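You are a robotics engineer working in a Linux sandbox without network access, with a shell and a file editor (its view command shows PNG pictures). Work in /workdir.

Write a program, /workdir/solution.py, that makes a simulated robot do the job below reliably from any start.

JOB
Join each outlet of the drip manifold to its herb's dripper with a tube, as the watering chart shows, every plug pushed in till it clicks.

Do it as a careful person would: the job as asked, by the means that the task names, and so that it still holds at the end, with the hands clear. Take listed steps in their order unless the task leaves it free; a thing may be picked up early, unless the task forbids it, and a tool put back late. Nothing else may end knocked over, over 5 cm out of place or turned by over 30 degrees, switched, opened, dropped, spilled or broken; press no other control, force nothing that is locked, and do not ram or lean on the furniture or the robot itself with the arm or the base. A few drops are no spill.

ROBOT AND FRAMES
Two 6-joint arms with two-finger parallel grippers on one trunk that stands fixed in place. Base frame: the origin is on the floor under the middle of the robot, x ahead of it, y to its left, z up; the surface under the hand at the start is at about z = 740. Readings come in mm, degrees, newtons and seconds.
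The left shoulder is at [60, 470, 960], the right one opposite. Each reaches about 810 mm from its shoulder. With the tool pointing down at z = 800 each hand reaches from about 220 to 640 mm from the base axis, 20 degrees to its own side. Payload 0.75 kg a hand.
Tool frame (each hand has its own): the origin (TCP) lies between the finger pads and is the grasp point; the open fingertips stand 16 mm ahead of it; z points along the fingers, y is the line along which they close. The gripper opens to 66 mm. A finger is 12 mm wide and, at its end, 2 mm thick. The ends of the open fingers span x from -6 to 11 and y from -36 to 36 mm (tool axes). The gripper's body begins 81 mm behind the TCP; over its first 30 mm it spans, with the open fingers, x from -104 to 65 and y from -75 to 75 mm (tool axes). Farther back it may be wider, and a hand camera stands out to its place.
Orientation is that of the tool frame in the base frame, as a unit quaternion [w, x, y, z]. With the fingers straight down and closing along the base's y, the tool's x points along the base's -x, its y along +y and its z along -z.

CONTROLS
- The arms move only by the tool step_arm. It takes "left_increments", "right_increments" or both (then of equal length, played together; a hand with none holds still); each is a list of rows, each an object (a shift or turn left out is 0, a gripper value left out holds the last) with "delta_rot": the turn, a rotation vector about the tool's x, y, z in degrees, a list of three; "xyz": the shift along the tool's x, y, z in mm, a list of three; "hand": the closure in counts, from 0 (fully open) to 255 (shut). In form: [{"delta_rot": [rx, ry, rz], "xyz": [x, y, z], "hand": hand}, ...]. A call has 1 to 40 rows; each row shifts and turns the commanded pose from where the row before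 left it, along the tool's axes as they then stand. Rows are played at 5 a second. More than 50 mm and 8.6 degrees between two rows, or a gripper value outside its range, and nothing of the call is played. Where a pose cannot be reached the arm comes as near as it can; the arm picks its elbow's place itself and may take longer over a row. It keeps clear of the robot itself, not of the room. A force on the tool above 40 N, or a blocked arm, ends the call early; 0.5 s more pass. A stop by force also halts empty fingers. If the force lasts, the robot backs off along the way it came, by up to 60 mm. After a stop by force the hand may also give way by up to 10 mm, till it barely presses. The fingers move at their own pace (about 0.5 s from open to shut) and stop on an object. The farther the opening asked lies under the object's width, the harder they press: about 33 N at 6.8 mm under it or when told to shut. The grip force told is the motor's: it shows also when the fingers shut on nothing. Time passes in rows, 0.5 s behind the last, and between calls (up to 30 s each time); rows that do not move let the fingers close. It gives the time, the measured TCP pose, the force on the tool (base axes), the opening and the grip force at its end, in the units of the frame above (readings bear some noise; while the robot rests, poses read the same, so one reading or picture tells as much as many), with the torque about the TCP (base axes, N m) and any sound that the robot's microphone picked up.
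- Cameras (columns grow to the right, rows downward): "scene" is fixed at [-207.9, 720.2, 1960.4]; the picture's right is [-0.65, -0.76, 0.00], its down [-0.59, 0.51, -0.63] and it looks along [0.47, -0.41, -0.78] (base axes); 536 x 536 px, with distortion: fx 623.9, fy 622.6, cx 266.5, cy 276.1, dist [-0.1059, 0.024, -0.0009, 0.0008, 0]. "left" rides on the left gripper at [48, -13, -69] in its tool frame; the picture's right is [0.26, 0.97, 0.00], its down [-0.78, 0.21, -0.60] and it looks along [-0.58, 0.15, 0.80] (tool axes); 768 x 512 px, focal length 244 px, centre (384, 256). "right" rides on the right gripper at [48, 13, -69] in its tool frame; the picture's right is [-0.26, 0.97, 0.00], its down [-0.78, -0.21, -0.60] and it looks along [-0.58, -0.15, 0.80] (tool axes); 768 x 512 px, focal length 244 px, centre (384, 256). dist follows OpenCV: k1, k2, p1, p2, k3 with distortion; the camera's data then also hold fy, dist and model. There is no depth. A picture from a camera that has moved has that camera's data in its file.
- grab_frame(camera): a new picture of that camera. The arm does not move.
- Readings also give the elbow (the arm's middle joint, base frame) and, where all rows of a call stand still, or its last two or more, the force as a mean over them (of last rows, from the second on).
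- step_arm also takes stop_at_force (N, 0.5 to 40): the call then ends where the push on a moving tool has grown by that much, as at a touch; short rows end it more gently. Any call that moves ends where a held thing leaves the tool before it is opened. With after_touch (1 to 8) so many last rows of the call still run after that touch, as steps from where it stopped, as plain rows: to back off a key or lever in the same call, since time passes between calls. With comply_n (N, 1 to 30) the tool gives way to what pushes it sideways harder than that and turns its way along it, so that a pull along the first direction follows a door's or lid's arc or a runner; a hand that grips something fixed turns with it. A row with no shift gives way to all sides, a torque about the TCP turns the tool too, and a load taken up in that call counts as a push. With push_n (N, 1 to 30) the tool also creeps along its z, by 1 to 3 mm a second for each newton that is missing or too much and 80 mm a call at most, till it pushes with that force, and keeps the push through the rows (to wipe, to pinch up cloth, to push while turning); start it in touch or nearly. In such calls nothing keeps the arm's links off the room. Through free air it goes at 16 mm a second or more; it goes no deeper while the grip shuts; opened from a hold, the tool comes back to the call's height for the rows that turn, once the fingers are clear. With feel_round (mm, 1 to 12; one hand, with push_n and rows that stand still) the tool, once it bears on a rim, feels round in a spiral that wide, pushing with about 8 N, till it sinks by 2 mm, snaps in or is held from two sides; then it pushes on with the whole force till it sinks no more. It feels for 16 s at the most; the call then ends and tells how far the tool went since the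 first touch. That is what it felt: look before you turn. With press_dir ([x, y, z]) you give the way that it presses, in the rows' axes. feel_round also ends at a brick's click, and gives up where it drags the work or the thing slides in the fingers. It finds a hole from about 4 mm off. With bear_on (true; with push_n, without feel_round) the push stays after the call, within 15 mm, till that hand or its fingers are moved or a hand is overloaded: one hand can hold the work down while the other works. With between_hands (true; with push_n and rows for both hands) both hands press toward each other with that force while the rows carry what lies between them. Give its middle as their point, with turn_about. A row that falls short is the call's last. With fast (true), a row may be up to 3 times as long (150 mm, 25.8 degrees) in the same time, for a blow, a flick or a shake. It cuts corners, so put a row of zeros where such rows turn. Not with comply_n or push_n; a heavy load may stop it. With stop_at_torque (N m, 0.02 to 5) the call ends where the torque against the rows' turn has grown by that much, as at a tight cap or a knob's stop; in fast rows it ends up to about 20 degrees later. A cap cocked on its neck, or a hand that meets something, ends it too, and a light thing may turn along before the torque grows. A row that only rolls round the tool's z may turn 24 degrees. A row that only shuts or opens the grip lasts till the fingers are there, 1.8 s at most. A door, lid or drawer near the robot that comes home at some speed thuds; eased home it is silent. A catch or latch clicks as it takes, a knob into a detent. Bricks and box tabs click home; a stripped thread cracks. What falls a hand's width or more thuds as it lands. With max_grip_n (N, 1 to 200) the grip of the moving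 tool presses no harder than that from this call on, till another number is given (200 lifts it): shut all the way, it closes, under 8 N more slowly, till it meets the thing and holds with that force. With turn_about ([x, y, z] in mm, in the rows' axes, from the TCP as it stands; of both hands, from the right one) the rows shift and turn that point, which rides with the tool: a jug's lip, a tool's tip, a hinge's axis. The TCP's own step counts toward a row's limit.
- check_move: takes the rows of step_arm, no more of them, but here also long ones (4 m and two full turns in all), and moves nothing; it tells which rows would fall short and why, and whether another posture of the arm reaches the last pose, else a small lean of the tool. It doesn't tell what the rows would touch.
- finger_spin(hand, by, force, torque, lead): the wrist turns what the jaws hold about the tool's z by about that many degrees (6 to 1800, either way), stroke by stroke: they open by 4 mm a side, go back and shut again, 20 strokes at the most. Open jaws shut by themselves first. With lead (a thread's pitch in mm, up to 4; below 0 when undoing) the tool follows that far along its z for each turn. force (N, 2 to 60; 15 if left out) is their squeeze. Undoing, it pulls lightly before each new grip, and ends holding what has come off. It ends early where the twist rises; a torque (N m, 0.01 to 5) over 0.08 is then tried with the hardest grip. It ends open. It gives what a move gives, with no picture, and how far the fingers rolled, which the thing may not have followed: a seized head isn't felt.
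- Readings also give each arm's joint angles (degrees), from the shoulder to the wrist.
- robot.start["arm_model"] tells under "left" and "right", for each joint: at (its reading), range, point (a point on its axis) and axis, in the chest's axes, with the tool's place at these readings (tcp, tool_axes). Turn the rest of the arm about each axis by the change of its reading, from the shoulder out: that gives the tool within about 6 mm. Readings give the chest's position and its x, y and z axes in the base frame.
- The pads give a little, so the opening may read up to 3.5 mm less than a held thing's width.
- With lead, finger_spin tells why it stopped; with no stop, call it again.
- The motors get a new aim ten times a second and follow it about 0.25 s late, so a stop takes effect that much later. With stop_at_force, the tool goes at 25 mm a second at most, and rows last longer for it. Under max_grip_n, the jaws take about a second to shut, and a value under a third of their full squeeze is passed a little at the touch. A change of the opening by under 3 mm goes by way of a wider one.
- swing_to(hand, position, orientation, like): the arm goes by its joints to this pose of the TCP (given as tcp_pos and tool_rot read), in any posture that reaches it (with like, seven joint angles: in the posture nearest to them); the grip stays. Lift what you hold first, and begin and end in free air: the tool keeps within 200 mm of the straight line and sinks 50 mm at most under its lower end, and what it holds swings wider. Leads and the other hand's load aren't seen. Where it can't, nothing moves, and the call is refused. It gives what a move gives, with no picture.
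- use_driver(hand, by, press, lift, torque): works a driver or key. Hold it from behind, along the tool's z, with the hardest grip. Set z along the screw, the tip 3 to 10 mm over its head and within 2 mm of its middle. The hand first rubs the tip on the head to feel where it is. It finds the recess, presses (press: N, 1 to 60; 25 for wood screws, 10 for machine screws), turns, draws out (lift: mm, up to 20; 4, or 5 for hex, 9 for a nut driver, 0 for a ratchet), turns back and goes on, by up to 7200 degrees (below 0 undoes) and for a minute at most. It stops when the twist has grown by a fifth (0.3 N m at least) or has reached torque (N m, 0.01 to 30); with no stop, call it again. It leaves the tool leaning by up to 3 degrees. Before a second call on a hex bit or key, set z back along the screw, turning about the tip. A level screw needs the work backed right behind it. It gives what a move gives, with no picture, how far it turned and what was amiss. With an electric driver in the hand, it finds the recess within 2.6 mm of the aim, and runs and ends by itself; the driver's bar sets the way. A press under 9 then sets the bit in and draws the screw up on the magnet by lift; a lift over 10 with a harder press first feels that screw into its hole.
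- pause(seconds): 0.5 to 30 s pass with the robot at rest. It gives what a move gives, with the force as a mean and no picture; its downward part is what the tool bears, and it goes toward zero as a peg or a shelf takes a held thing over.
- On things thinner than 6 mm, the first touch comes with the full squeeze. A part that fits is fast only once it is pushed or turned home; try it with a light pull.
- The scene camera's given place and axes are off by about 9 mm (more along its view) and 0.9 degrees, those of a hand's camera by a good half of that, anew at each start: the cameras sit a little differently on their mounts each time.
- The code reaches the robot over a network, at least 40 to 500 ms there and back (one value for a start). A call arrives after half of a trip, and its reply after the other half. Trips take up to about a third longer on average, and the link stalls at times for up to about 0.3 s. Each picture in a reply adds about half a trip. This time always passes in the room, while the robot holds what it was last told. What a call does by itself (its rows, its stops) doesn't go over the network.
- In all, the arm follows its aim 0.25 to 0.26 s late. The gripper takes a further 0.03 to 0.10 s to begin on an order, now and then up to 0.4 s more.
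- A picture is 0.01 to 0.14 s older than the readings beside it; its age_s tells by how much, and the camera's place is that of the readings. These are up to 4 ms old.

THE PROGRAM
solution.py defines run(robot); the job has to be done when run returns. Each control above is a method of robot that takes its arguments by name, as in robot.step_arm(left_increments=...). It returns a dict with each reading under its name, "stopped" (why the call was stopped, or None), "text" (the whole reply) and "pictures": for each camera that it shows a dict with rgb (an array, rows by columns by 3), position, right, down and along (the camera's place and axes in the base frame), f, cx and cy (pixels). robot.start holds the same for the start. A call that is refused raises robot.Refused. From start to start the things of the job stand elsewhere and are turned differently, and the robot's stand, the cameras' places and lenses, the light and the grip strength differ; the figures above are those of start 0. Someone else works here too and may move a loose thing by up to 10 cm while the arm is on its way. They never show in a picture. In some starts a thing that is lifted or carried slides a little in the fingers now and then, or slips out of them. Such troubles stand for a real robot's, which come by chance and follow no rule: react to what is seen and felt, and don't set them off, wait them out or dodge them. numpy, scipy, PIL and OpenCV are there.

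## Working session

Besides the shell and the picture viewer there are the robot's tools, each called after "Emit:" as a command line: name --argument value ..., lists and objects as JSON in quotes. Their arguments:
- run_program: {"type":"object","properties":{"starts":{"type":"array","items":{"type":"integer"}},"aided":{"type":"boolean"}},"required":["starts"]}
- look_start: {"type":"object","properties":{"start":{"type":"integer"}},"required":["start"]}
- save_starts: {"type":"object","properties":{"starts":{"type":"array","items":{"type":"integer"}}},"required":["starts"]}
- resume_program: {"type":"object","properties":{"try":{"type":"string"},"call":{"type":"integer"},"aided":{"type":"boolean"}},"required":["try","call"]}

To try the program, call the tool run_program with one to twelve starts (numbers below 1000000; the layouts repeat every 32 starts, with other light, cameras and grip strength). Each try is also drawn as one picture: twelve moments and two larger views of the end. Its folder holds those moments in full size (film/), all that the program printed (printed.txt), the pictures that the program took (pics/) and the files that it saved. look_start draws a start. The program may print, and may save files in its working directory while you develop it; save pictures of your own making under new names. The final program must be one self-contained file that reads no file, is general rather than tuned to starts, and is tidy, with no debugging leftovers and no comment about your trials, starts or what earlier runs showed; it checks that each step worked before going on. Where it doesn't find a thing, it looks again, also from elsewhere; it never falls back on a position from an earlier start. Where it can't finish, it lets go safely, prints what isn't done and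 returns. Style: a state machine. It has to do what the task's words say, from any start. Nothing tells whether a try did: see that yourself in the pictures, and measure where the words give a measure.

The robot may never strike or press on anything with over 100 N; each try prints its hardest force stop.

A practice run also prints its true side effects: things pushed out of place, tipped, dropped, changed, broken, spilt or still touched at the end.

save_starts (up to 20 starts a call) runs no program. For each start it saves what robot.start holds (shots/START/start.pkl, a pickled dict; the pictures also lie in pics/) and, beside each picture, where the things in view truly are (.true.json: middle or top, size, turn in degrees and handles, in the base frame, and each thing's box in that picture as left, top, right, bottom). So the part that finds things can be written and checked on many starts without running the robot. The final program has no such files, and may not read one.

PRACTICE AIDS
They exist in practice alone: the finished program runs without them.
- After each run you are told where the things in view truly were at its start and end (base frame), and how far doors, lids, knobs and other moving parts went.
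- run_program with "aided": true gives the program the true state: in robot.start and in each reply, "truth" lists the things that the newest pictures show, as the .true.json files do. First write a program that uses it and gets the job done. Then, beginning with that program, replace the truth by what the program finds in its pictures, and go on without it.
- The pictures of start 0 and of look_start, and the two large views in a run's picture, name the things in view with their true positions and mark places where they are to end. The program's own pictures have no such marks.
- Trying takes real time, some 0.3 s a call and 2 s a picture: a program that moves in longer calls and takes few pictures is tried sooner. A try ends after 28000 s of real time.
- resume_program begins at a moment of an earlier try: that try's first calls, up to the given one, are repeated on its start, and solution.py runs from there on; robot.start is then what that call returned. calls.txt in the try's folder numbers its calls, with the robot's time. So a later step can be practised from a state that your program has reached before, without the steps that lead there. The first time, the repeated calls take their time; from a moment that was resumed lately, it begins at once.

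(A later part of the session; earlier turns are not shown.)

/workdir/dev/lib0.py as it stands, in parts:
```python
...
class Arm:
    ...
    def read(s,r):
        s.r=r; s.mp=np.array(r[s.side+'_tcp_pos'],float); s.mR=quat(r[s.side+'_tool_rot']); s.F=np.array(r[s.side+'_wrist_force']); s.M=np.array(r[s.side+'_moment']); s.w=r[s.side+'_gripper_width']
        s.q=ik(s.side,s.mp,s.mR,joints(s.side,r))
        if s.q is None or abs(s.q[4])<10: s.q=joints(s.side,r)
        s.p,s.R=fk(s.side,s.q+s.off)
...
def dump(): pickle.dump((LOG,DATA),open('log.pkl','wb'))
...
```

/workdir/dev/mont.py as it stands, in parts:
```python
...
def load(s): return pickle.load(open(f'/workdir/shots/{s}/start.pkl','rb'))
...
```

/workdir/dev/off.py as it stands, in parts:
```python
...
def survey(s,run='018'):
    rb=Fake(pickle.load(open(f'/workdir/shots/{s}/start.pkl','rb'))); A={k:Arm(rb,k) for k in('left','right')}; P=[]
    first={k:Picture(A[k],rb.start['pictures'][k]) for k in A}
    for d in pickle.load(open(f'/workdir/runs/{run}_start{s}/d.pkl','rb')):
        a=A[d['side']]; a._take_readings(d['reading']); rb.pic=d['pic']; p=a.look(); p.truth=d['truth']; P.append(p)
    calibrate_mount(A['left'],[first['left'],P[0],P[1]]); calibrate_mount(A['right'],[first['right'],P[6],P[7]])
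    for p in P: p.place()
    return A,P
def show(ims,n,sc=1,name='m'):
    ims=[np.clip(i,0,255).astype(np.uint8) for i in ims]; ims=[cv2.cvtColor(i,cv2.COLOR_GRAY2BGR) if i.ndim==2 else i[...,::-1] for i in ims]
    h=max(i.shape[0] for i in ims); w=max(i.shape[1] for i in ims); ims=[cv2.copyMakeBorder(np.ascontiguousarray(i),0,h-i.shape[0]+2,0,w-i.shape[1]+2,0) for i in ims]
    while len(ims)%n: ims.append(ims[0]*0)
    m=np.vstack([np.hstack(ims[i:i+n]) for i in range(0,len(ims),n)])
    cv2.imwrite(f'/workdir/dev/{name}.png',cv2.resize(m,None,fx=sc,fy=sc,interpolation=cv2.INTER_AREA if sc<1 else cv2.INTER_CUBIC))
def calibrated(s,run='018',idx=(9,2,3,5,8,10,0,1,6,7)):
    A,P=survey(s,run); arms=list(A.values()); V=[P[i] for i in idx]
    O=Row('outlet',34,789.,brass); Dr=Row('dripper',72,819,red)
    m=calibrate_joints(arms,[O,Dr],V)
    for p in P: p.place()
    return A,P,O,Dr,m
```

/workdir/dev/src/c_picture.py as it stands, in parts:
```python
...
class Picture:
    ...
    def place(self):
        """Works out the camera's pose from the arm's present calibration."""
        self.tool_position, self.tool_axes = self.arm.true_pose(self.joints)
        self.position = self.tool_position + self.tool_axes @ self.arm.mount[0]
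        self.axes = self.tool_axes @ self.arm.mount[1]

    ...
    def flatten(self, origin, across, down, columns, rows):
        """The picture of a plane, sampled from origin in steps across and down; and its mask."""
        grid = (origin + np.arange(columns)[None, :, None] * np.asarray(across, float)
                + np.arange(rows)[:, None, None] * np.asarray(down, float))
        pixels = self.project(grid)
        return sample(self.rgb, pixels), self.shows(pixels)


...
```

```bash
cd /workdir; cat dev/src/e_plugs.py dev/off.py dev/lib0.py dev/e1.py dev/m3.py
```

```text
# ------------------------------------------------------------------------------------- plugs

PLUG_RADIUS, PLUG_LENGTH = 7.0, 24.0
STEM_LENGTH, BOOT_LENGTH, TUBE_RADIUS = 10.0, 8.0, 3.0


@dataclass
class Plug:
    """The middle of a plug's orange body, and the direction from its tube to its stem."""
    middle: np.ndarray
    axis: np.ndarray
    quality: float = 1.0

    def along(self, distance):
        return self.middle + distance * self.axis

    def seen_from(self, position, axes):
        return Plug(axes.T @ (self.middle - position), axes.T @ self.axis, self.quality)

    def carried_by(self, position, axes):
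        return Plug(position + axes @ self.middle, axes @ self.axis, self.quality)


def orange(rgb):
    redder, yellower = shades(rgb)
    hue = yellower / np.maximum(redder + yellower, 0.05)
    return (ramp(redder + yellower, 0.35, 0.55) * ramp(hue, 0.28, 0.36) * ramp(hue, 0.7, 0.62)
            * ramp(rgb[..., 0], 35, 55))


def orange_spots(picture, least=25):
    """The pixels of each patch of the plugs' colour."""
    mask = (orange(cv2.GaussianBlur(picture.rgb, (0, 0), 0.8)) > 0.5).astype(np.uint8)
    mask = cv2.morphologyEx(mask, cv2.MORPH_OPEN, np.ones((3, 3), np.uint8))
    count, labels, stats, _ = cv2.connectedComponentsWithStats(mask, connectivity=4)
    return [np.argwhere(labels[y:y + h, x:x + w] == i)[:, ::-1] + [x, y]
            for i, (x, y, w, h, area) in enumerate(stats) if i and area >= least]


def body_outline(plug, picture):
    """Pixels along the silhouette of the plug's body: side, stem end, side, tube end."""
    sight = picture.position - plug.middle
    height = sight @ plug.axis
    toward = sight - height * plug.axis
    grazing = np.arccos(min(PLUG_RADIUS / norm(toward), 0.9))
    toward = unit(toward)
    aside = np.cross(plug.axis, toward)
    half, line, arc = PLUG_LENGTH / 2, np.linspace(-0.85, 0.85, 9), np.linspace(-0.8, 0.8, 9)

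    def rim(end):
        faces_camera = height * end > half
        return np.pi - arc * (np.pi - grazing) if faces_camera else arc * grazing

    angles = np.r_[np.full(9, -grazing), rim(1), np.full(9, grazing), rim(-1)[::-1]]
    heights = half * np.r_[line, np.ones(9), -line, -np.ones(9)]
    return picture.project(plug.middle + heights[:, None] * plug.axis + PLUG_RADIUS
                           * (np.cos(angles)[:, None] * toward + np.sin(angles)[:, None] * aside))


def body_edges(plug, picture, window, blocked):
    """Where the orange ends, across each pixel of the outline: edges, normals and weights."""
    outline = body_outline(plug, picture)
    normals = unit(np.gradient(outline.reshape(4, 9, 2), axis=1).reshape(-1, 2)[:, ::-1] * [1, -1])
    normals *= np.sign(((outline - outline.mean(0)) * normals).sum(1))[:, None]
    steps = np.arange(-window - 3, window + 3.01, 0.5)
    colours = sample(picture.rgb, outline[:, None] + steps[:, None] * normals[:, None])
    likeness = orange(colours)
    places = np.arange(6, len(steps) - 6)
    drop = sum(likeness[:, places - k] - likeness[:, places + k] for k in (1, 2, 4, 6)) / 4
    change = np.linalg.norm(colours[:, places + 1] - colours[:, places - 1], axis=2)
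    best = (drop * (change + 10) * (1 - 0.2 * np.abs(steps[places]) / window)).argmax(1)
    each = np.arange(len(outline))
    near = colours[each[:, None], places[best][:, None] + np.arange(-5, 6)]
    contrast = near[:, 0] - near[:, -1]
    inside = ((near - near[:, -1:]) * contrast[:, None]).sum(2) / ((contrast ** 2).sum(1) + 1)[:, None]
    offset = steps[places[best]] + 0.5 * (np.clip(inside, 0, 1).sum(1) - 5.5)
    edges = outline + offset[:, None] * normals
    return edges, normals, ramp(drop[each, best], 0.25, 0.6) * picture.shows(edges, blocked, 1)


def fit_plug(guess, pictures, stiffness, windows=(6, 3, 2), blocked=(1, -1)):
    """The pose of the plug that best explains its outline in the pictures.

    stiffness(plug) gives further residuals for what is known beforehand; blocked names the
    fingers that can hide the plug. The quality is the share of the outline that was found.
    """
    first = unit(np.cross(guess.axis, np.eye(3)[np.abs(guess.axis).argmin()]))
    leans = np.radians([first, np.cross(guess.axis, first)])

    def posed(values):
        return Plug(guess.middle + values[:3], unit(guess.axis + values[3:] @ leans))

    values = np.zeros(5)
    for window in windows:
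        found = [body_edges(posed(values), picture, window, blocked) for picture in pictures]

        def residuals(trial):
            plug = posed(trial)
            return np.concatenate([2 * weights * ((body_outline(plug, picture) - edges) * normals).sum(1)
                                   for picture, (edges, normals, weights) in zip(pictures, found)]
                                  + [stiffness(plug)])

        fit = least_squares(residuals, values, loss="soft_l1", max_nfev=15, xtol=1e-3, ftol=1e-3)
        values = fit.x
    weights = np.concatenate([weights for _, _, weights in found])
    plug = posed(values)
    plug.quality = float(((weights > 0.5) & (np.abs(fit.fun[:len(weights)]) < 2.5)).mean())
    return plug


def plugs_on_table(picture):
    """The plugs that lie on the table, each with its stem away from the dark tube."""
    plugs = []
    height = TABLE_Z + PLUG_RADIUS
    for pixels in orange_spots(picture):
        points = picture.at_height(pixels, height)
        middle = points.mean(0)
        spreads, directions = np.linalg.eigh(np.cov(points[:, :2].T))
        if not (4 < spreads[1] ** 0.5 < 16 and norm(middle - picture.position) < 480):
            continue
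        long_way = azimuth_of(directions[:, 1])
        fits = [fit_plug(Plug(middle, heading(long_way + swing)), [picture],
                         lambda plug: [3 * (plug.middle[2] - height), 30 * plug.axis[2]], (4, 2))
                for swing in ((0,) if spreads[1] > 4 * spreads[0] else (-30, 30))]
        plug = max(fits, key=lambda fit: fit.quality)
        beyond = np.array([[plug.along(way * (PLUG_LENGTH / 2 + d)) for d in range(5, 24, 3)]
                           for way in (1, -1)])
        ahead, behind = sample(picture.rgb, picture.project(beyond)).mean((1, 2))
        if ahead < behind:
            plug.axis = -plug.axis
        if plug.quality > 0.5 and min(ahead, behind) < 0.8 * max(ahead, behind):
            plugs.append(plug)
    return plugs


# offline harness
import pickle,glob,os,sys,time,numpy as np
np.set_printoptions(precision=2,suppress=True,linewidth=200)
for f in sorted(glob.glob('/workdir/dev/src/[a-y]_*.py')): exec(compile(open(f).read(),f,'exec'))
class Fake:
    def __init__(s,start): s.start=start
    def grab_frame(s,camera): return {'pictures':{camera:s.pic}}
def survey(s,run='018'):
    rb=Fake(pickle.load(open(f'/workdir/shots/{s}/start.pkl','rb'))); A={k:Arm(rb,k) for k in('left','right')}; P=[]
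    first={k:Picture(A[k],rb.start['pictures'][k]) for k in A}
    for d in pickle.load(open(f'/workdir/runs/{run}_start{s}/d.pkl','rb')):
        a=A[d['side']]; a._take_readings(d['reading']); rb.pic=d['pic']; p=a.look(); p.truth=d['truth']; P.append(p)
    calibrate_mount(A['left'],[first['left'],P[0],P[1]]); calibrate_mount(A['right'],[first['right'],P[6],P[7]])
    for p in P: p.place()
    return A,P
def show(ims,n,sc=1,name='m'):
    ims=[np.clip(i,0,255).astype(np.uint8) for i in ims]; ims=[cv2.cvtColor(i,cv2.COLOR_GRAY2BGR) if i.ndim==2 else i[...,::-1] for i in ims]
    h=max(i.shape[0] for i in ims); w=max(i.shape[1] for i in ims); ims=[cv2.copyMakeBorder(np.ascontiguousarray(i),0,h-i.shape[0]+2,0,w-i.shape[1]+2,0) for i in ims]
    while len(ims)%n: ims.append(ims[0]*0)
    m=np.vstack([np.hstack(ims[i:i+n]) for i in range(0,len(ims),n)])
    cv2.imwrite(f'/workdir/dev/{name}.png',cv2.resize(m,None,fx=sc,fy=sc,interpolation=cv2.INTER_AREA if sc<1 else cv2.INTER_CUBIC))
def calibrated(s,run='018',idx=(9,2,3,5,8,10,0,1,6,7)):
    A,P=survey(s,run); arms=list(A.values()); V=[P[i] for i in idx]
    O=Row('outlet',34,789.,brass); Dr=Row('dripper',72,819,red)
    m=calibrate_joints(arms,[O,Dr],V)
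    for p in P: p.place()
    return A,P,O,Dr,m
import numpy as np, cv2, time, pickle
from scipy.spatial.transform import Rotation as Rot
from scipy.optimize import least_squares
np.set_printoptions(precision=1,suppress=True,linewidth=200)
def unit(v): v=np.asarray(v,float); return v/np.linalg.norm(v)
def rotv(v): return cv2.Rodrigues(np.radians(np.asarray(v,float)))[0]
def logv(R): return np.degrees(Rot.from_matrix(R).as_rotvec())
def quat(q): return Rot.from_quat([q[1],q[2],q[3],q[0]]).as_matrix()
def Rz(a): return rotv([0,0,a])
def Ry(a): return rotv([0,a,0])
DOWN=np.diag([-1.,1,-1])
def ori(yaw=0,pitch=0): return Rz(yaw)@Ry(-pitch)@DOWN
UP,BEND,FORE,HAND=305.9,11.31,300.,199.8
LIM=np.array([[-175,175],[-104,70],[2,178],[-175,175],[-105,126],[-175,175.]])
def shoulder(side): return np.array([60,470. if side=='left' else -470.,960])
def fk(side,q):
    R1=Rz(q[0]); R3=R1@Ry(q[1]+q[2]); R=R3@Rz(q[3])@Ry(q[4])@Rz(q[5])
    return shoulder(side)+(R1@Ry(q[1]+BEND))[:,2]*UP+R3[:,2]*FORE+R[:,2]*HAND,R
def ik(side,p,R,near=None):
    w=p-R[:,2]*HAND-shoulder(side); d=np.linalg.norm(w)
    if d>UP+FORE-1: return None
    q0=np.degrees(np.arctan2(w[1],w[0])); el=np.degrees(np.arctan2(np.hypot(*w[:2]),w[2]))
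    a=np.degrees(np.arccos((UP**2+d*d-FORE**2)/(2*UP*d))); b=np.degrees(np.arccos((FORE**2+d*d-UP**2)/(2*FORE*d)))
    q1=el-a-BEND; q2=el+b-q1
    M=(Rz(q0)@Ry(q1+q2)).T@R
    q4=np.degrees(np.arccos(np.clip(M[2,2],-1,1))); q3=np.degrees(np.arctan2(M[1,2],M[0,2])); q5=np.degrees(np.arctan2(M[2,1],-M[2,0]))
    a=np.array([q0,q1,q2,q3,q4,q5]); b=np.array([q0,q1,q2,q3%360-180,-q4,q5%360-180])
    if near is not None and abs(b[3]-near[3])<abs(a[3]-near[3]): return b
    return a
def joints(side,r):
    q=np.delete(np.array(r[side+'_joint angles'],float),2)
    return q*[-1,1,1,-1,1,-1] if side=='left' else q
def camR(p): return np.array([p['right'],p['down'],p['along']]).T

OUT=open('out.txt','w') if __name__!='__main__' else None
def say(*a): print(*a,file=OUT,flush=True)
OFF={'left':np.array([0.12,-0.44,0.39,-2.04,-1.84,-6.41]),'right':np.array([0,0.1,-0.3,-2.3,0.55,0.05])}
class Arm:
    def __init__(s,robot,side):
        s.robot,s.side=robot,side; s.off=OFF[side]; s.read(robot.start); s.cq=s.q.copy()
    def read(s,r):
        s.r=r; s.mp=np.array(r[s.side+'_tcp_pos'],float); s.mR=quat(r[s.side+'_tool_rot']); s.F=np.array(r[s.side+'_wrist_force']); s.M=np.array(r[s.side+'_moment']); s.w=r[s.side+'_gripper_width']
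        s.q=ik(s.side,s.mp,s.mR,joints(s.side,r))
        if s.q is None or abs(s.q[4])<10: s.q=joints(s.side,r)
        s.p,s.R=fk(s.side,s.q+s.off)
    def rows(s,q,step=30,turn=7,hand=None):
        n=1
        while True:
            P=[fk(s.side,s.cq+(q-s.cq)*i/n) for i in range(n+1)]
            out=[{'xyz':(a[1].T@(b[0]-a[0])).tolist(),'delta_rot':logv(a[1].T@b[1]).tolist()} for a,b in zip(P,P[1:])]
            k=max(max(np.linalg.norm(o['xyz'])/step,np.linalg.norm(o['delta_rot'])/turn) for o in out); k=max(k,np.abs(q-s.cq).max()/n/9)
            if k<=1: break
            n=max(n+1,int(n*k))
        if hand is not None:
            for o in out: o['hand']=hand
        s.cq=q.copy(); return out
    def play(s,rows,**kw):
        for i in range(0,len(rows),40):
            r=s.robot.step_arm(**{s.side+'_increments':rows[i:i+40]},**kw); s.read(r)
        DATA.append((s.side,s.cq.copy(),s.q.copy(),s.F,s.M,r.get(s.side+'_mean force'),joints(s.side,r)))
        say(f"{s.side[0]} t={r['time']:.0f} p={s.p} lag={(s.cq-s.q).round(2).tolist()} F={s.F} w={s.w} q={s.q.round(0)} {r['stopped'] or ''}")
        extra=[l for l in r['text'].split('\n') if not l.startswith(('time','left_','right_','chest','left joints','right joints'))]
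        extra=[e for e in extra if e!=r['stopped']]
        if extra: say('   >>',extra)
        if r['stopped']: s.cq=s.q.copy()
        return r
    def move(s,p,R,n=1,tol=1.5,step=40,hand=None,**kw):
        q=s.solve(p,R)
        for i in range(n):
            e=q-s.q; q0=s.q.copy()
            cq=np.where(np.abs(e)>0.1,q+DB*np.sign(e),s.cq)
            s.play(s.rows(cq,step,hand=hand),**kw)
            d=s.q-q0; want=np.where(np.abs(d)>0.3,s.q+DB*np.sign(d),np.clip(s.cq,s.q-DB,s.q+DB))
            s.cq=s.cq+0.6*(want-s.cq); say('     err',s.p-p)
            if np.linalg.norm(s.p-p)<tol: break
    def solve(s,p,R):
        q=ik(s.side,np.array(p,float),R,s.cq*0.5)
        assert q is not None and (q>LIM[:,0]).all() and (q<LIM[:,1]).all(),(p,q)
        return q-s.off
    def go(s,p,R,step=30,turn=7,hand=None,**kw):
        return s.play(s.rows(s.solve(p,R),step,turn,hand),**kw)
    def fine(s,p,R,n=4):
        q=s.solve(p,R)
        for i in range(n):
            s.play(s.rows(s.cq+(q-s.q)))
    def grip(s,h,**kw): return s.play([{'hand':h}],**kw)
    def snap(s,cam=None):
        r=s.robot.grab_frame(camera=cam or s.side); r['reading']=s.r; LOG.append(r); say('snap',len(LOG)-1,cam or s.side); return r['pictures'][cam or s.side]
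    def plugs(s,near):
        t=[t for t in LOG[-1]['truth'] if t['name']=='tube plug']; t.sort(key=lambda t:np.linalg.norm(np.array(t['centre'])-near))
        say('   truth',[(t['centre'],t['yaw'],t['tilt']) for t in t[:2]])
LOG=[]; DATA=[]
def dump(): pickle.dump((LOG,DATA),open('log.pkl','wb'))
def pjac(side,q,pt):
    f=lambda q:(lambda p,R:p+R@pt)(*fk(side,q))
    return np.array([(f(q+0.01*e)-f(q))/0.01 for e in np.eye(6)]).T
def wrist(A,dxy,pt):
    J=pjac(A.side,A.q,pt)[:2,3:]; d=np.zeros(6); d[3:]=np.linalg.pinv(J)@dxy
    return A.play(A.rows(A.cq+d))
def slide(A,d,step=3,**kw):
    p,R=fk(A.side,A.cq); q=ik(A.side,p+d,R,A.cq)
    return A.play(A.rows(q,step=step),**kw)
def tplug(A,near):
    t=[t for t in A.snap() and LOG[-1]['truth'] if t['name']=='tube plug']; t.sort(key=lambda t:np.linalg.norm(np.array(t['centre'])-near))
    say('   truth',[(t['centre'],t['yaw'],t['tilt']) for t in t[:2]]); return np.array(t[0]['centre'])
DB=np.array([.3,.6,.5,.15,.15,.15]); SAG=np.array([0,-.3,0,-.3,-.3,0])
def settle(A,p,R,n=4,tol=1.0,step=30):
    q=A.solve(p,R); last=np.zeros(6)
    for i in range(n):
        e=q-A.q; big=np.abs(e)>0.08; s=np.sign(e)*big
        cq=np.where(~big,A.cq,np.where(s==last,A.cq+e,np.where(last!=0,A.cq+e+1.6*s*DB,q+s*DB+SAG)))
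        last=np.where(big,s,last)
        A.play(A.rows(cq,step=step))
        if np.linalg.norm(A.p-p)<tol: break
VIEWS=[('left',(370,420,990),-15,0),('left',(490,410,970),-15,0),
('right',(440,10,960),15,25),('right',(400,30,900),15,55),('right',(430,40,930),25,85),('right',(470,-120,930),65,35),
('right',(490,-270,970),15,0),('right',(370,-280,990),15,0),
('left',(470,250,930),-65,35),('left',(440,110,960),-15,25),('left',(400,100,900),-15,55),('left',(430,90,930),-15,85)]
def run(robot):
    OFF['left']*=0; OFF['right']*=0
    A={s:Arm(robot,s) for s in ('left','right')}; D=[]
    for s,P,az,pt in VIEWS:
        a=A[s]; a.move(P,ori(az,pt)); r=robot.grab_frame(camera=s); p=r['pictures'][s]
        D.append(dict(side=s,pic=p,reading={k:v for k,v in a.r.items() if k not in('pictures','truth')},truth=r['truth']))
    pickle.dump(D,open('d.pkl','wb'))
import cv2,sys,numpy as np,glob
# m3.py run ncols scale ordinal... (ordinals of pictures taken by the program; all if none)
run=sys.argv[1]; n=int(sys.argv[2]); sc=float(sys.argv[3])
d=glob.glob(f'/workdir/runs/{run}*')[0]
fs=[f for f in sorted(glob.glob(f'{d}/pics/*.png'),key=lambda f:int(f.split('/')[-1].split('_')[0])) if '/000_' not in f]
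ims=[]
for a in (sys.argv[4:] or range(len(fs))):
    im=cv2.imread(fs[int(a)])
    if 'scene' not in fs[int(a)]: im=im[::-1,::-1]
    im=cv2.resize(im,(int(im.shape[1]*512/im.shape[0]*sc),int(512*sc)),interpolation=cv2.INTER_AREA if sc<1 else cv2.INTER_CUBIC)
    c=np.zeros((int(512*sc),int(768*sc),3),np.uint8); c[:,:im.shape[1]]=im[:,:c.shape[1]]
    cv2.putText(c,str(a),(5,20),0,0.7,(0,255,255),2); ims.append(c)
while len(ims)%n: ims.append(ims[0]*0)
cv2.imwrite('/workdir/dev/m.png',np.vstack([np.hstack(ims[i:i+n]) for i in range(0,len(ims),n)]))
```

View /workdir/start0/pics/000_scene.png

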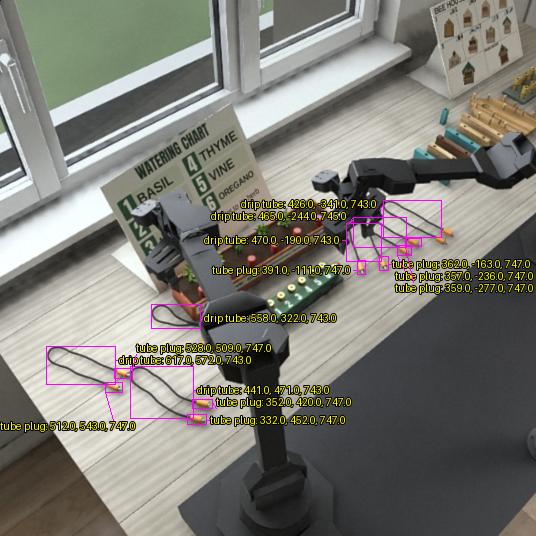

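```bash
cd /workdir; python dev/m3.py 018_start3 4 0.62; cat dev/e.py; ls runs/016_start0 runs/017_start0 runs/017_start0/film
```

```text
exec(open('/workdir/dev/off.py').read())
ims=[]; ch=[]
for s in range(12):
    try: A,P,O,Dr,m=calibrated(s)
    except Setback as e: print(s,e); continue
    print(s,'n',len(m),'med %.2f max %.1f'%(np.median(m),m.max()),O.middle,'%.0f'%O.azimuth,Dr.middle,'%.0f'%Dr.azimuth,[a.offsets for a in A.values()])
    h=heading(Dr.azimuth); f=np.cross(h,UP)
    if s<4:
        for i in (3,9,10): ims.append(P[i].flatten(np.r_[Dr.middle,810]-h*230+f*28,h/1.7,-UP/1.7,782,120)[0])
    ch.append(P[4].rgb[::-1,::-1][200:,100:])
show(ims,2); show(ch,3,0.8,'m1')
runs/016_start0:
calls.txt
film
film.png
log.pkl
out.txt
pics
printed.txt
solution.py

runs/017_start0:
calls.txt
film
film.png
log.pkl
out.txt
pics
printed.txt
solution.py

runs/017_start0/film:
00_0s.png
01_12s.png
02_24s.png
03_37s.png
04_48s.png
05_60s.png
06_83s.png
07_89s.png
08_94s.png
09_106s.png
10_129s.png
11_134s.png
```

View /workdir/dev/m.png

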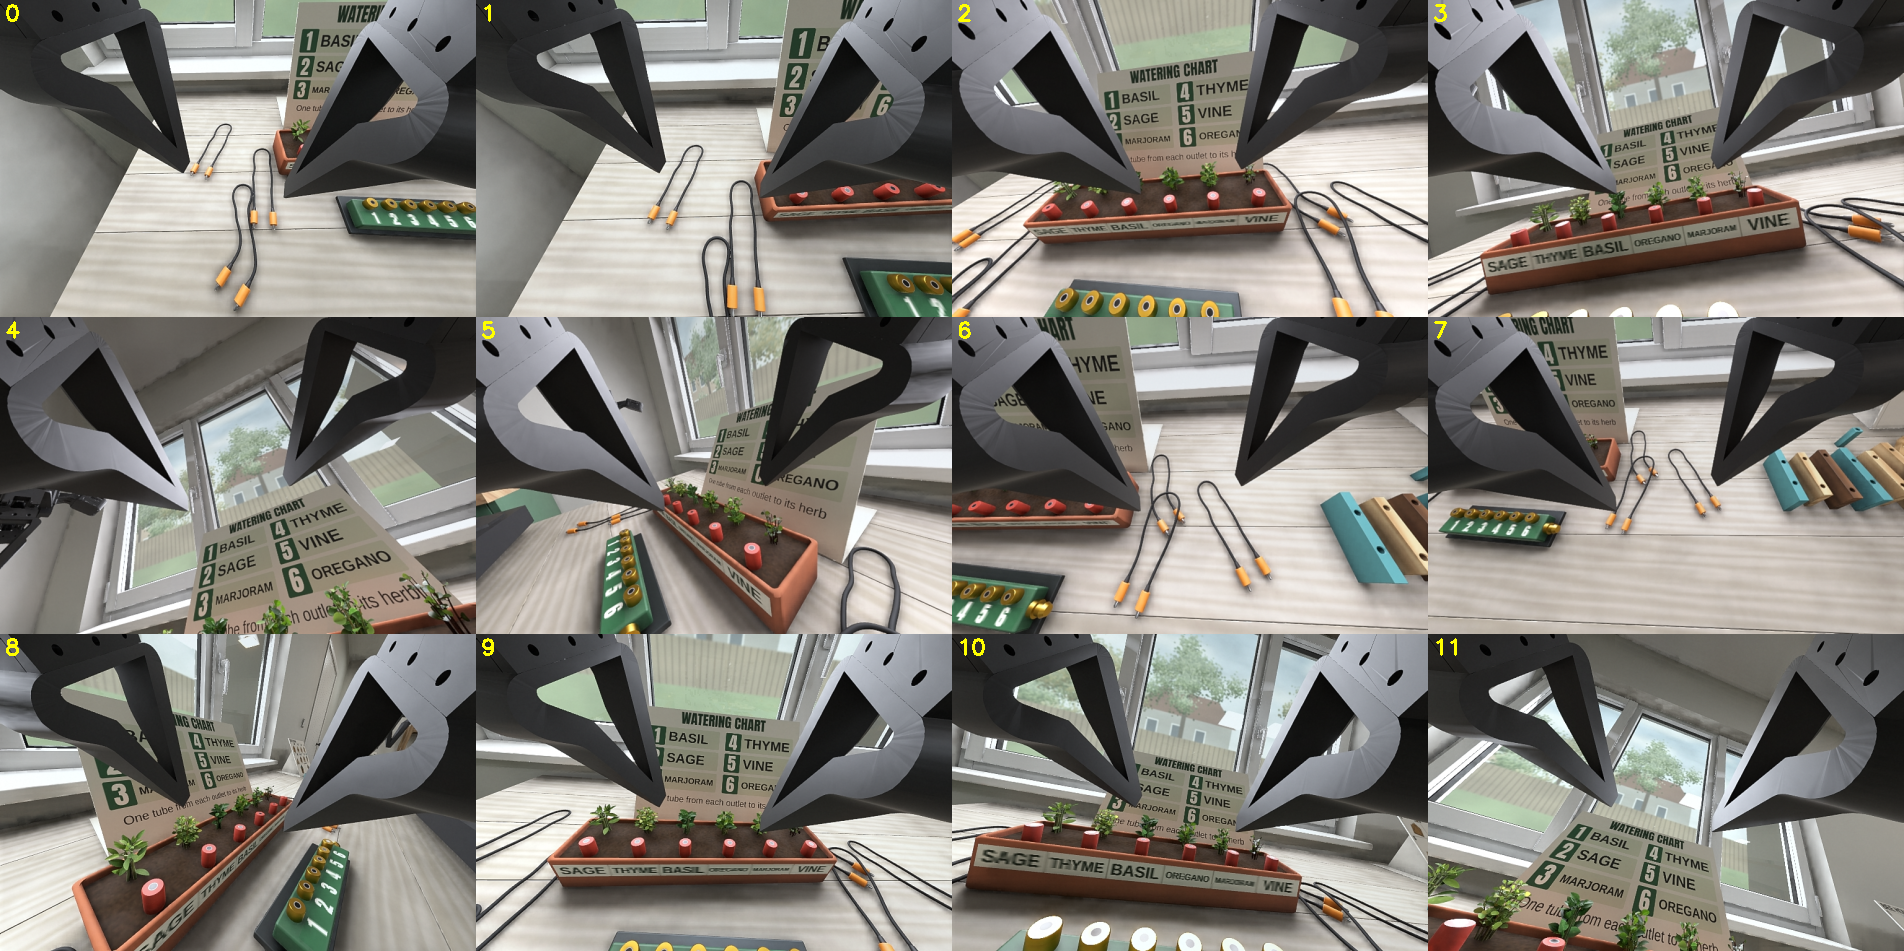

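```bash
cd /workdir; sed -n '/^def run/,$p' runs/016_start0/solution.py; echo ------; sed -n '/^def run/,$p' runs/017_start0/solution.py; python dev/m3.py 017 4 0.62
```

```text
def run(robot):
    L=Arm(robot,'left'); R=Arm(robot,'right')
    c=np.array([332,452,747.]); az=33; d=Rz(az)[:,0]
    g=c+d*51; G=ori(az,0)
    R.move([250,-150,950],ori(55,50))
    L.move([*g[:2],860],G,hand=160); L.snap()
    L.move([*g[:2],775],G,n=4); L.snap()
    L.move([*g[:2],745],G,step=3,stop_at_force=6); L.snap()
    L.grip(255); L.snap()
    L.move([*g[:2],900],G); L.snap(); L.snap('scene')
    L.move([340,350,1100],ori(-10,20)); tplug(L,L.p-[0,0,200]); L.snap('scene')
    for P,O in (([320,60,1150],ori(-55,45)),([320,60,1150],ori(-55,45)@Rz(90)),([320,60,1150],ori(-55,45)@Rz(-90)),([320,60,1100],ori(-55,80)),([320,60,1150],ori(-55,45))):
        L.move(P,O); tplug(R,L.p-[0,0,250]); tplug(R,L.p-[0,0,250]);  L.snap('scene')
    dump()
------
def run(robot):
    L=Arm(robot,'left'); R=Arm(robot,'right')
    LM=pickle.load(open('/workdir/dev/views1.pkl','rb'))[2] if 0 else None
    for i in range(6):
        c=tplug(R,L.p-[0,0,250]); c=tplug(R,L.p-[0,0,250]); r=robot.pause(seconds=1.2); say(r['time'])
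    pt=np.array([8.6,0,10.5])
    def take(c,az,pitch=50):
        G=ori(az,pitch); h=Rz(az)[:,0]
        R.move(c-G@pt-h*70,G,hand=110); c=tplug(R,c)
        R.move(c-G@pt-h*25,G,step=15); c=tplug(R,c)
        R.move(c-G@pt,G,n=3,step=8); c=tplug(R,c)
        R.grip(255); c=tplug(R,c); say('in hand',R.R.T@(c-R.p)); return R.R.T@(c-R.p)
    def insert(S,az,pt):
        G=ori(az,50); h=Rz(az)[:,0]
        R.move(S+[0,0,60]-G@pt,G); c=tplug(R,R.p); pt=R.R.T@(c-R.p); L.snap()
        R.move(S+[0,0,30]-G@pt,G,n=3,step=10); c=tplug(R,R.p)
        R.play([{}]*5,push_n=15,feel_round=6,press_dir=(R.R.T@[0,0,-1]).tolist()); c=tplug(R,R.p)
        R.grip(150); tplug(R,R.p)
        R.move(R.p-h*40+[0,0,15],G,step=10); tplug(R,R.p)
        R.move(R.p-h*80+[0,0,40],G); tplug(R,R.p); R.snap('scene')
    p=take(c,55)
    L.move([350,60,1130],ori(-50,45)); R.move([440,-20,930],ori(55,50))
    L.move([420,110,1080],ori(-45,55))
    insert(np.array([547,39,819.]),60,p)
    R.move([280,-130,930],ori(30,50))
    L.move([380,20,960],ori(-50,80)); c=tplug(R,L.p-[0,0,50]); L.snap(); L.snap('scene')
    p=take(c,35,52)
    L.snap(); L.grip(120); L.move(L.p-L.R[:,2]*120,L.R); tplug(R,R.p); L.snap()
    insert(np.array([438,-17,789.]),20,p)
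    L.snap()
    dump()
```

View /workdir/dev/m.png

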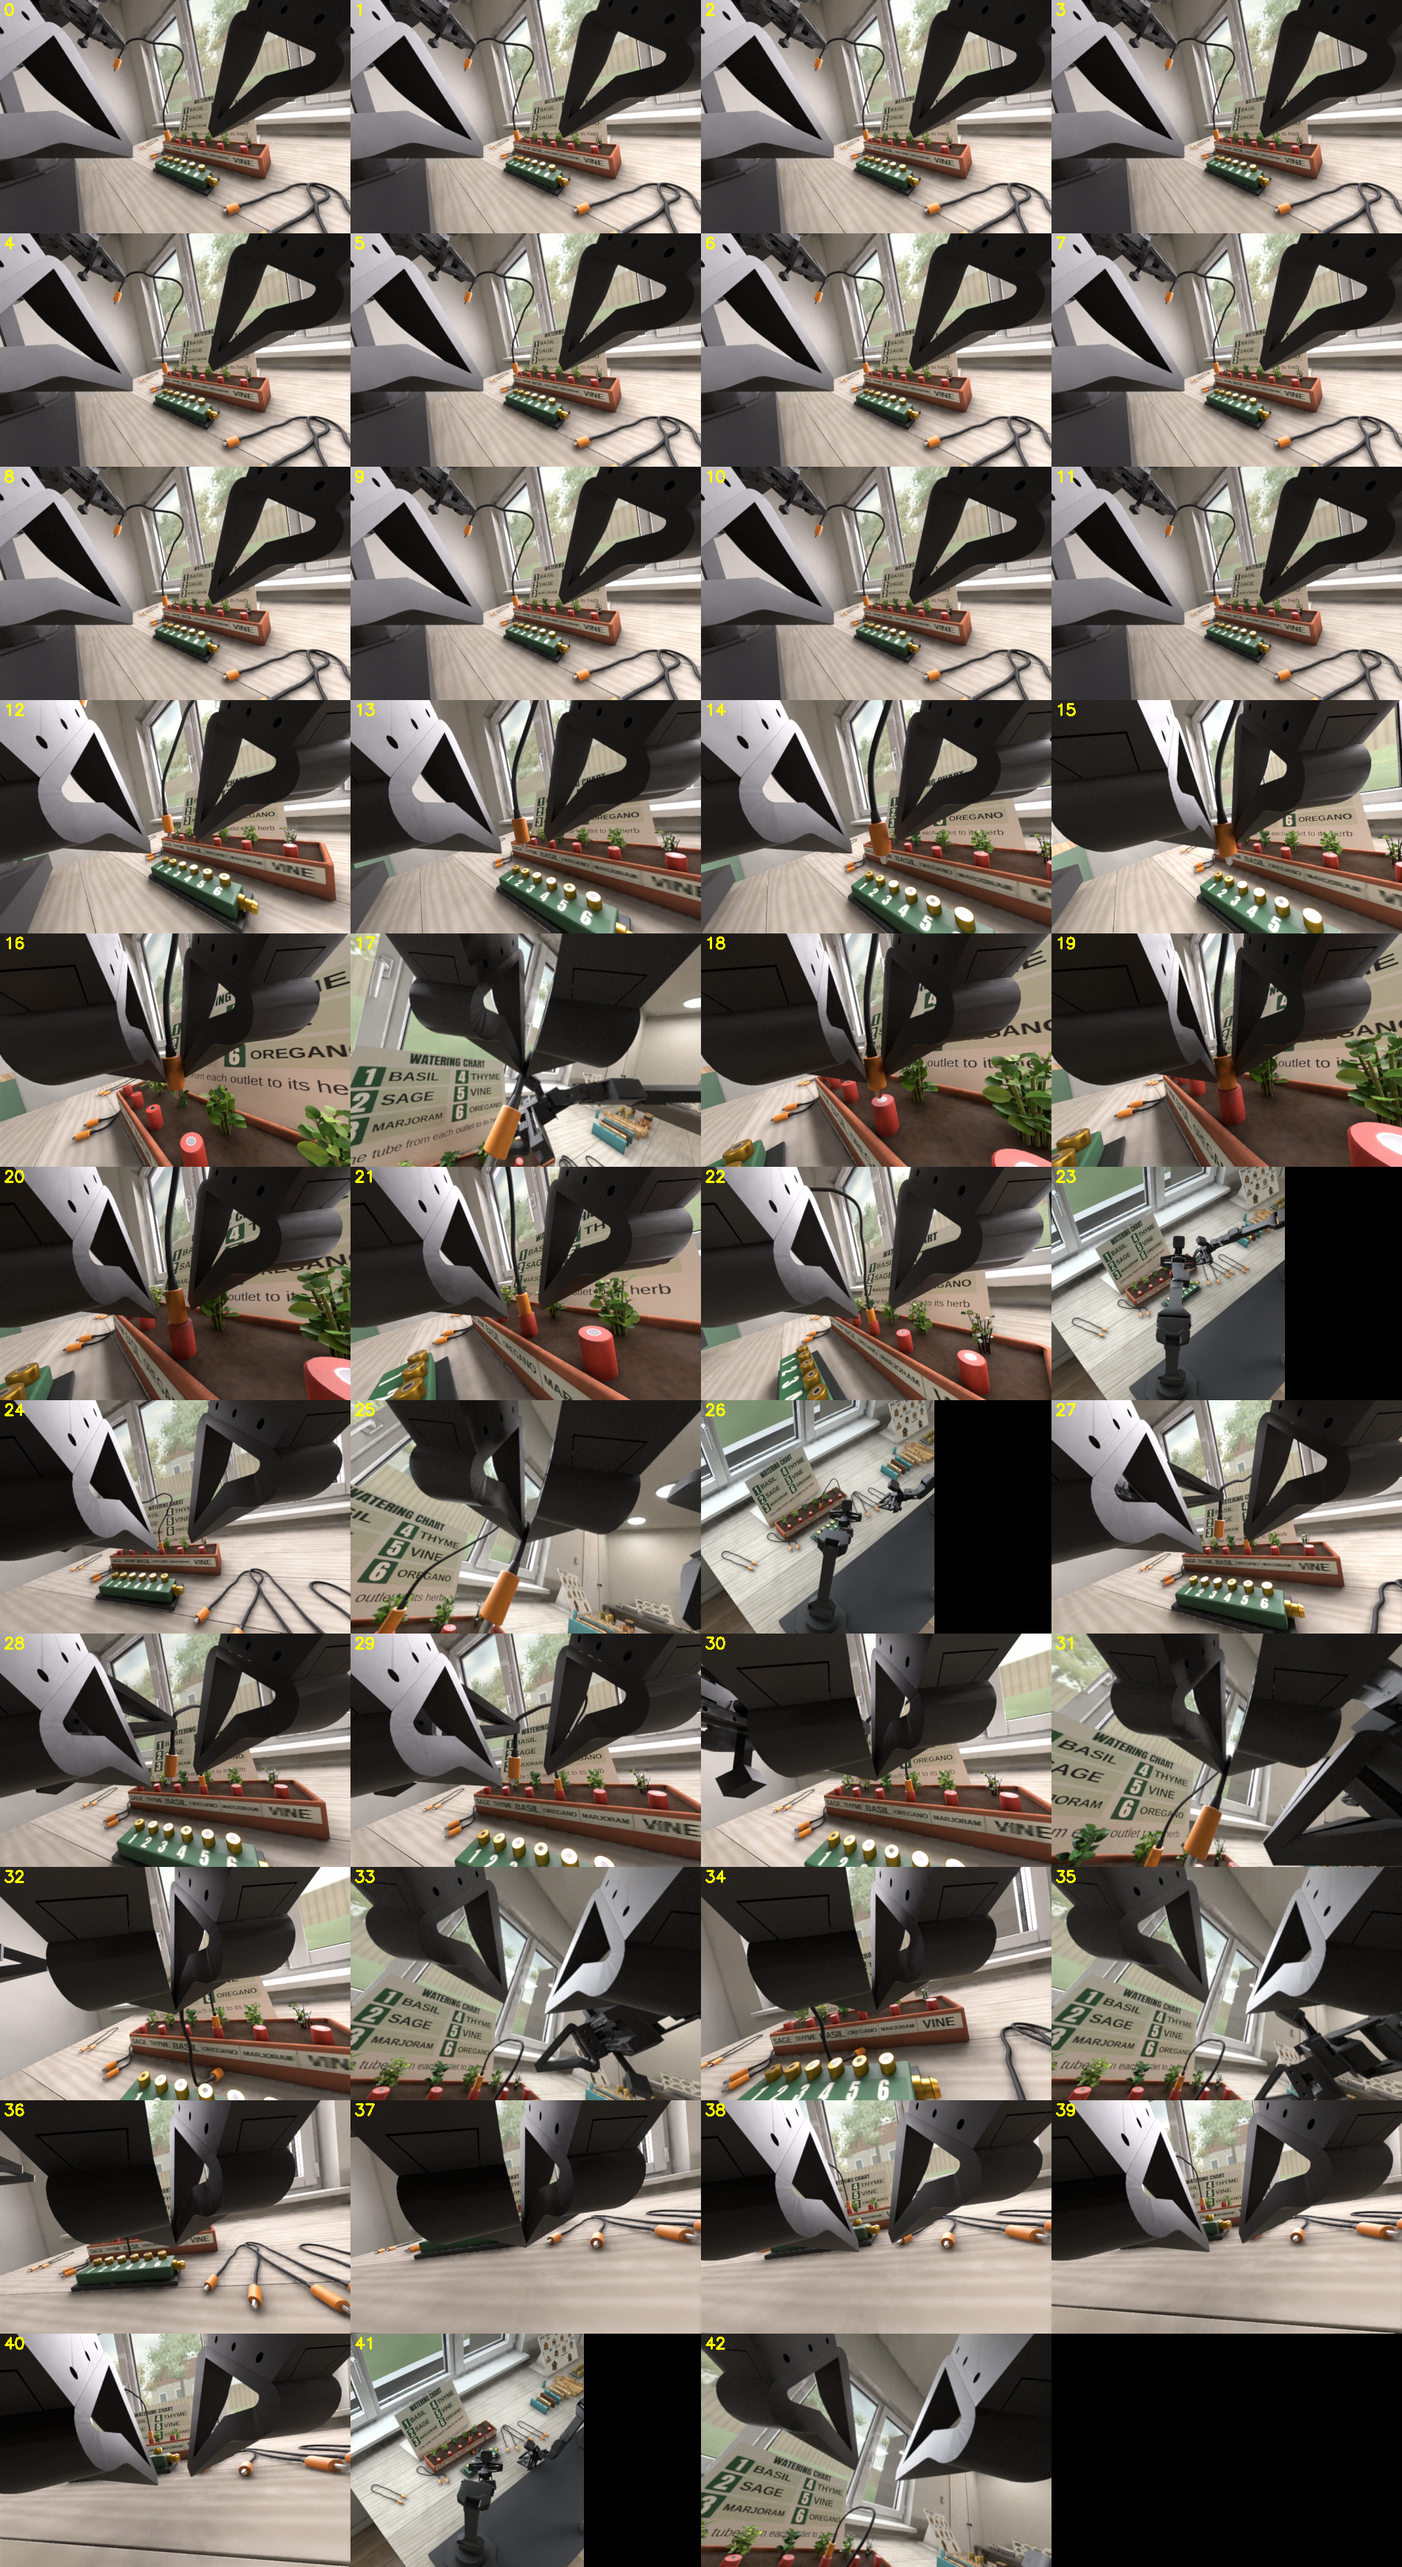

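```bash
cd /workdir; cat > dev/e.py <<'E'
exec(open('/workdir/dev/off.py').read())
ims=[]
for s in (0,2,3,4,5,6,7,10,11):
    A,P,O,Dr,m=calibrated(s)
    pickle.dump(0,open('/dev/null','wb'))
    for i,y0 in ((1,660),(6,20)):
        im,sh=P[i].flatten(np.array([760,y0,743.]),[0,-1,0],[-1,0,0],480,480)
        ims.append(im*sh[...,None])
show(ims,6,0.68)
E
python dev/e.py
```

```text
(no output)
```

View /workdir/dev/m.png

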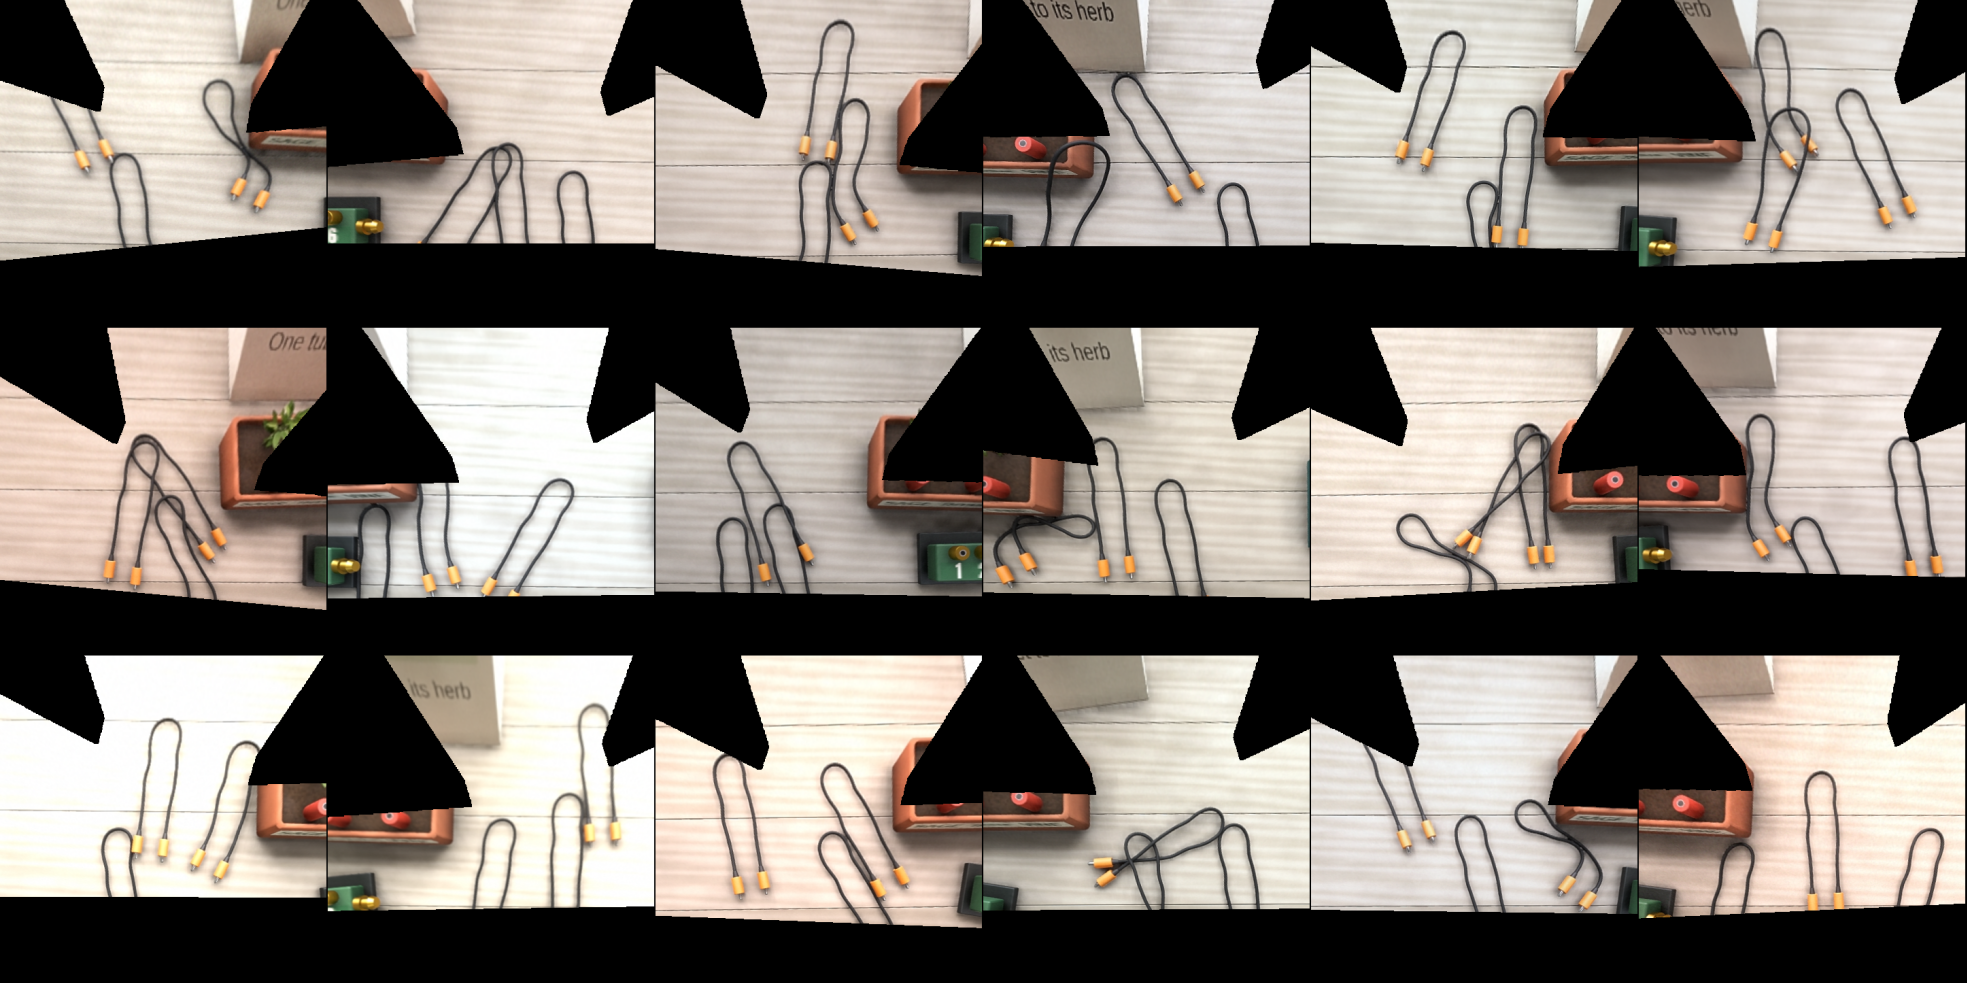

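```bash
cd /workdir; cat >> dev/off.py <<'E'
def cached(s):
    f=f'/workdir/dev/cal{s}.pkl'
    if not os.path.exists(f):
        A,P,O,Dr,m=calibrated(s)
        pickle.dump(({k:(a.offsets,a.tool_shift) for k,a in A.items()},(O.middle,O.azimuth,Dr.middle,Dr.azimuth)),open(f,'wb'))
    A,P=survey(s); c,r=pickle.load(open(f,'rb'))
    for k in A: A[k].offsets,A[k].tool_shift=c[k]
    for p in P: p.place()
    return A,P,Row('outlet',34,789.,brass,r[0],r[1]),Row('dripper',72,819,red,r[2],r[3])
GOOD=(0,2,3,4,5,6,7,10,11)
E
cat > dev/e.py <<'E'
exec(open('/workdir/dev/off.py').read())
ims=[]
for s in GOOD:
    A,P,O,Dr=cached(s); print(s,Dr.middle)
    for i in (4,11):
        im,sh=P[i].flatten(np.array([790,Dr.middle[1]+300,1100.]),[0,-1,0],[-.26,0,-.966],600,360)
        ims.append(im*sh[...,None])
show(ims,4,0.75)
E
python dev/e.py
```

```text
0 [551.12  70.59]
2 [523.71  81.51]
3 [540.79  92.43]
4 [520.57 113.04]
5 [510.87 125.52]
6 [510.57  86.61]
7 [509.12  59.77]
10 [523.99  88.09]
11 [523.68  77.74]
```

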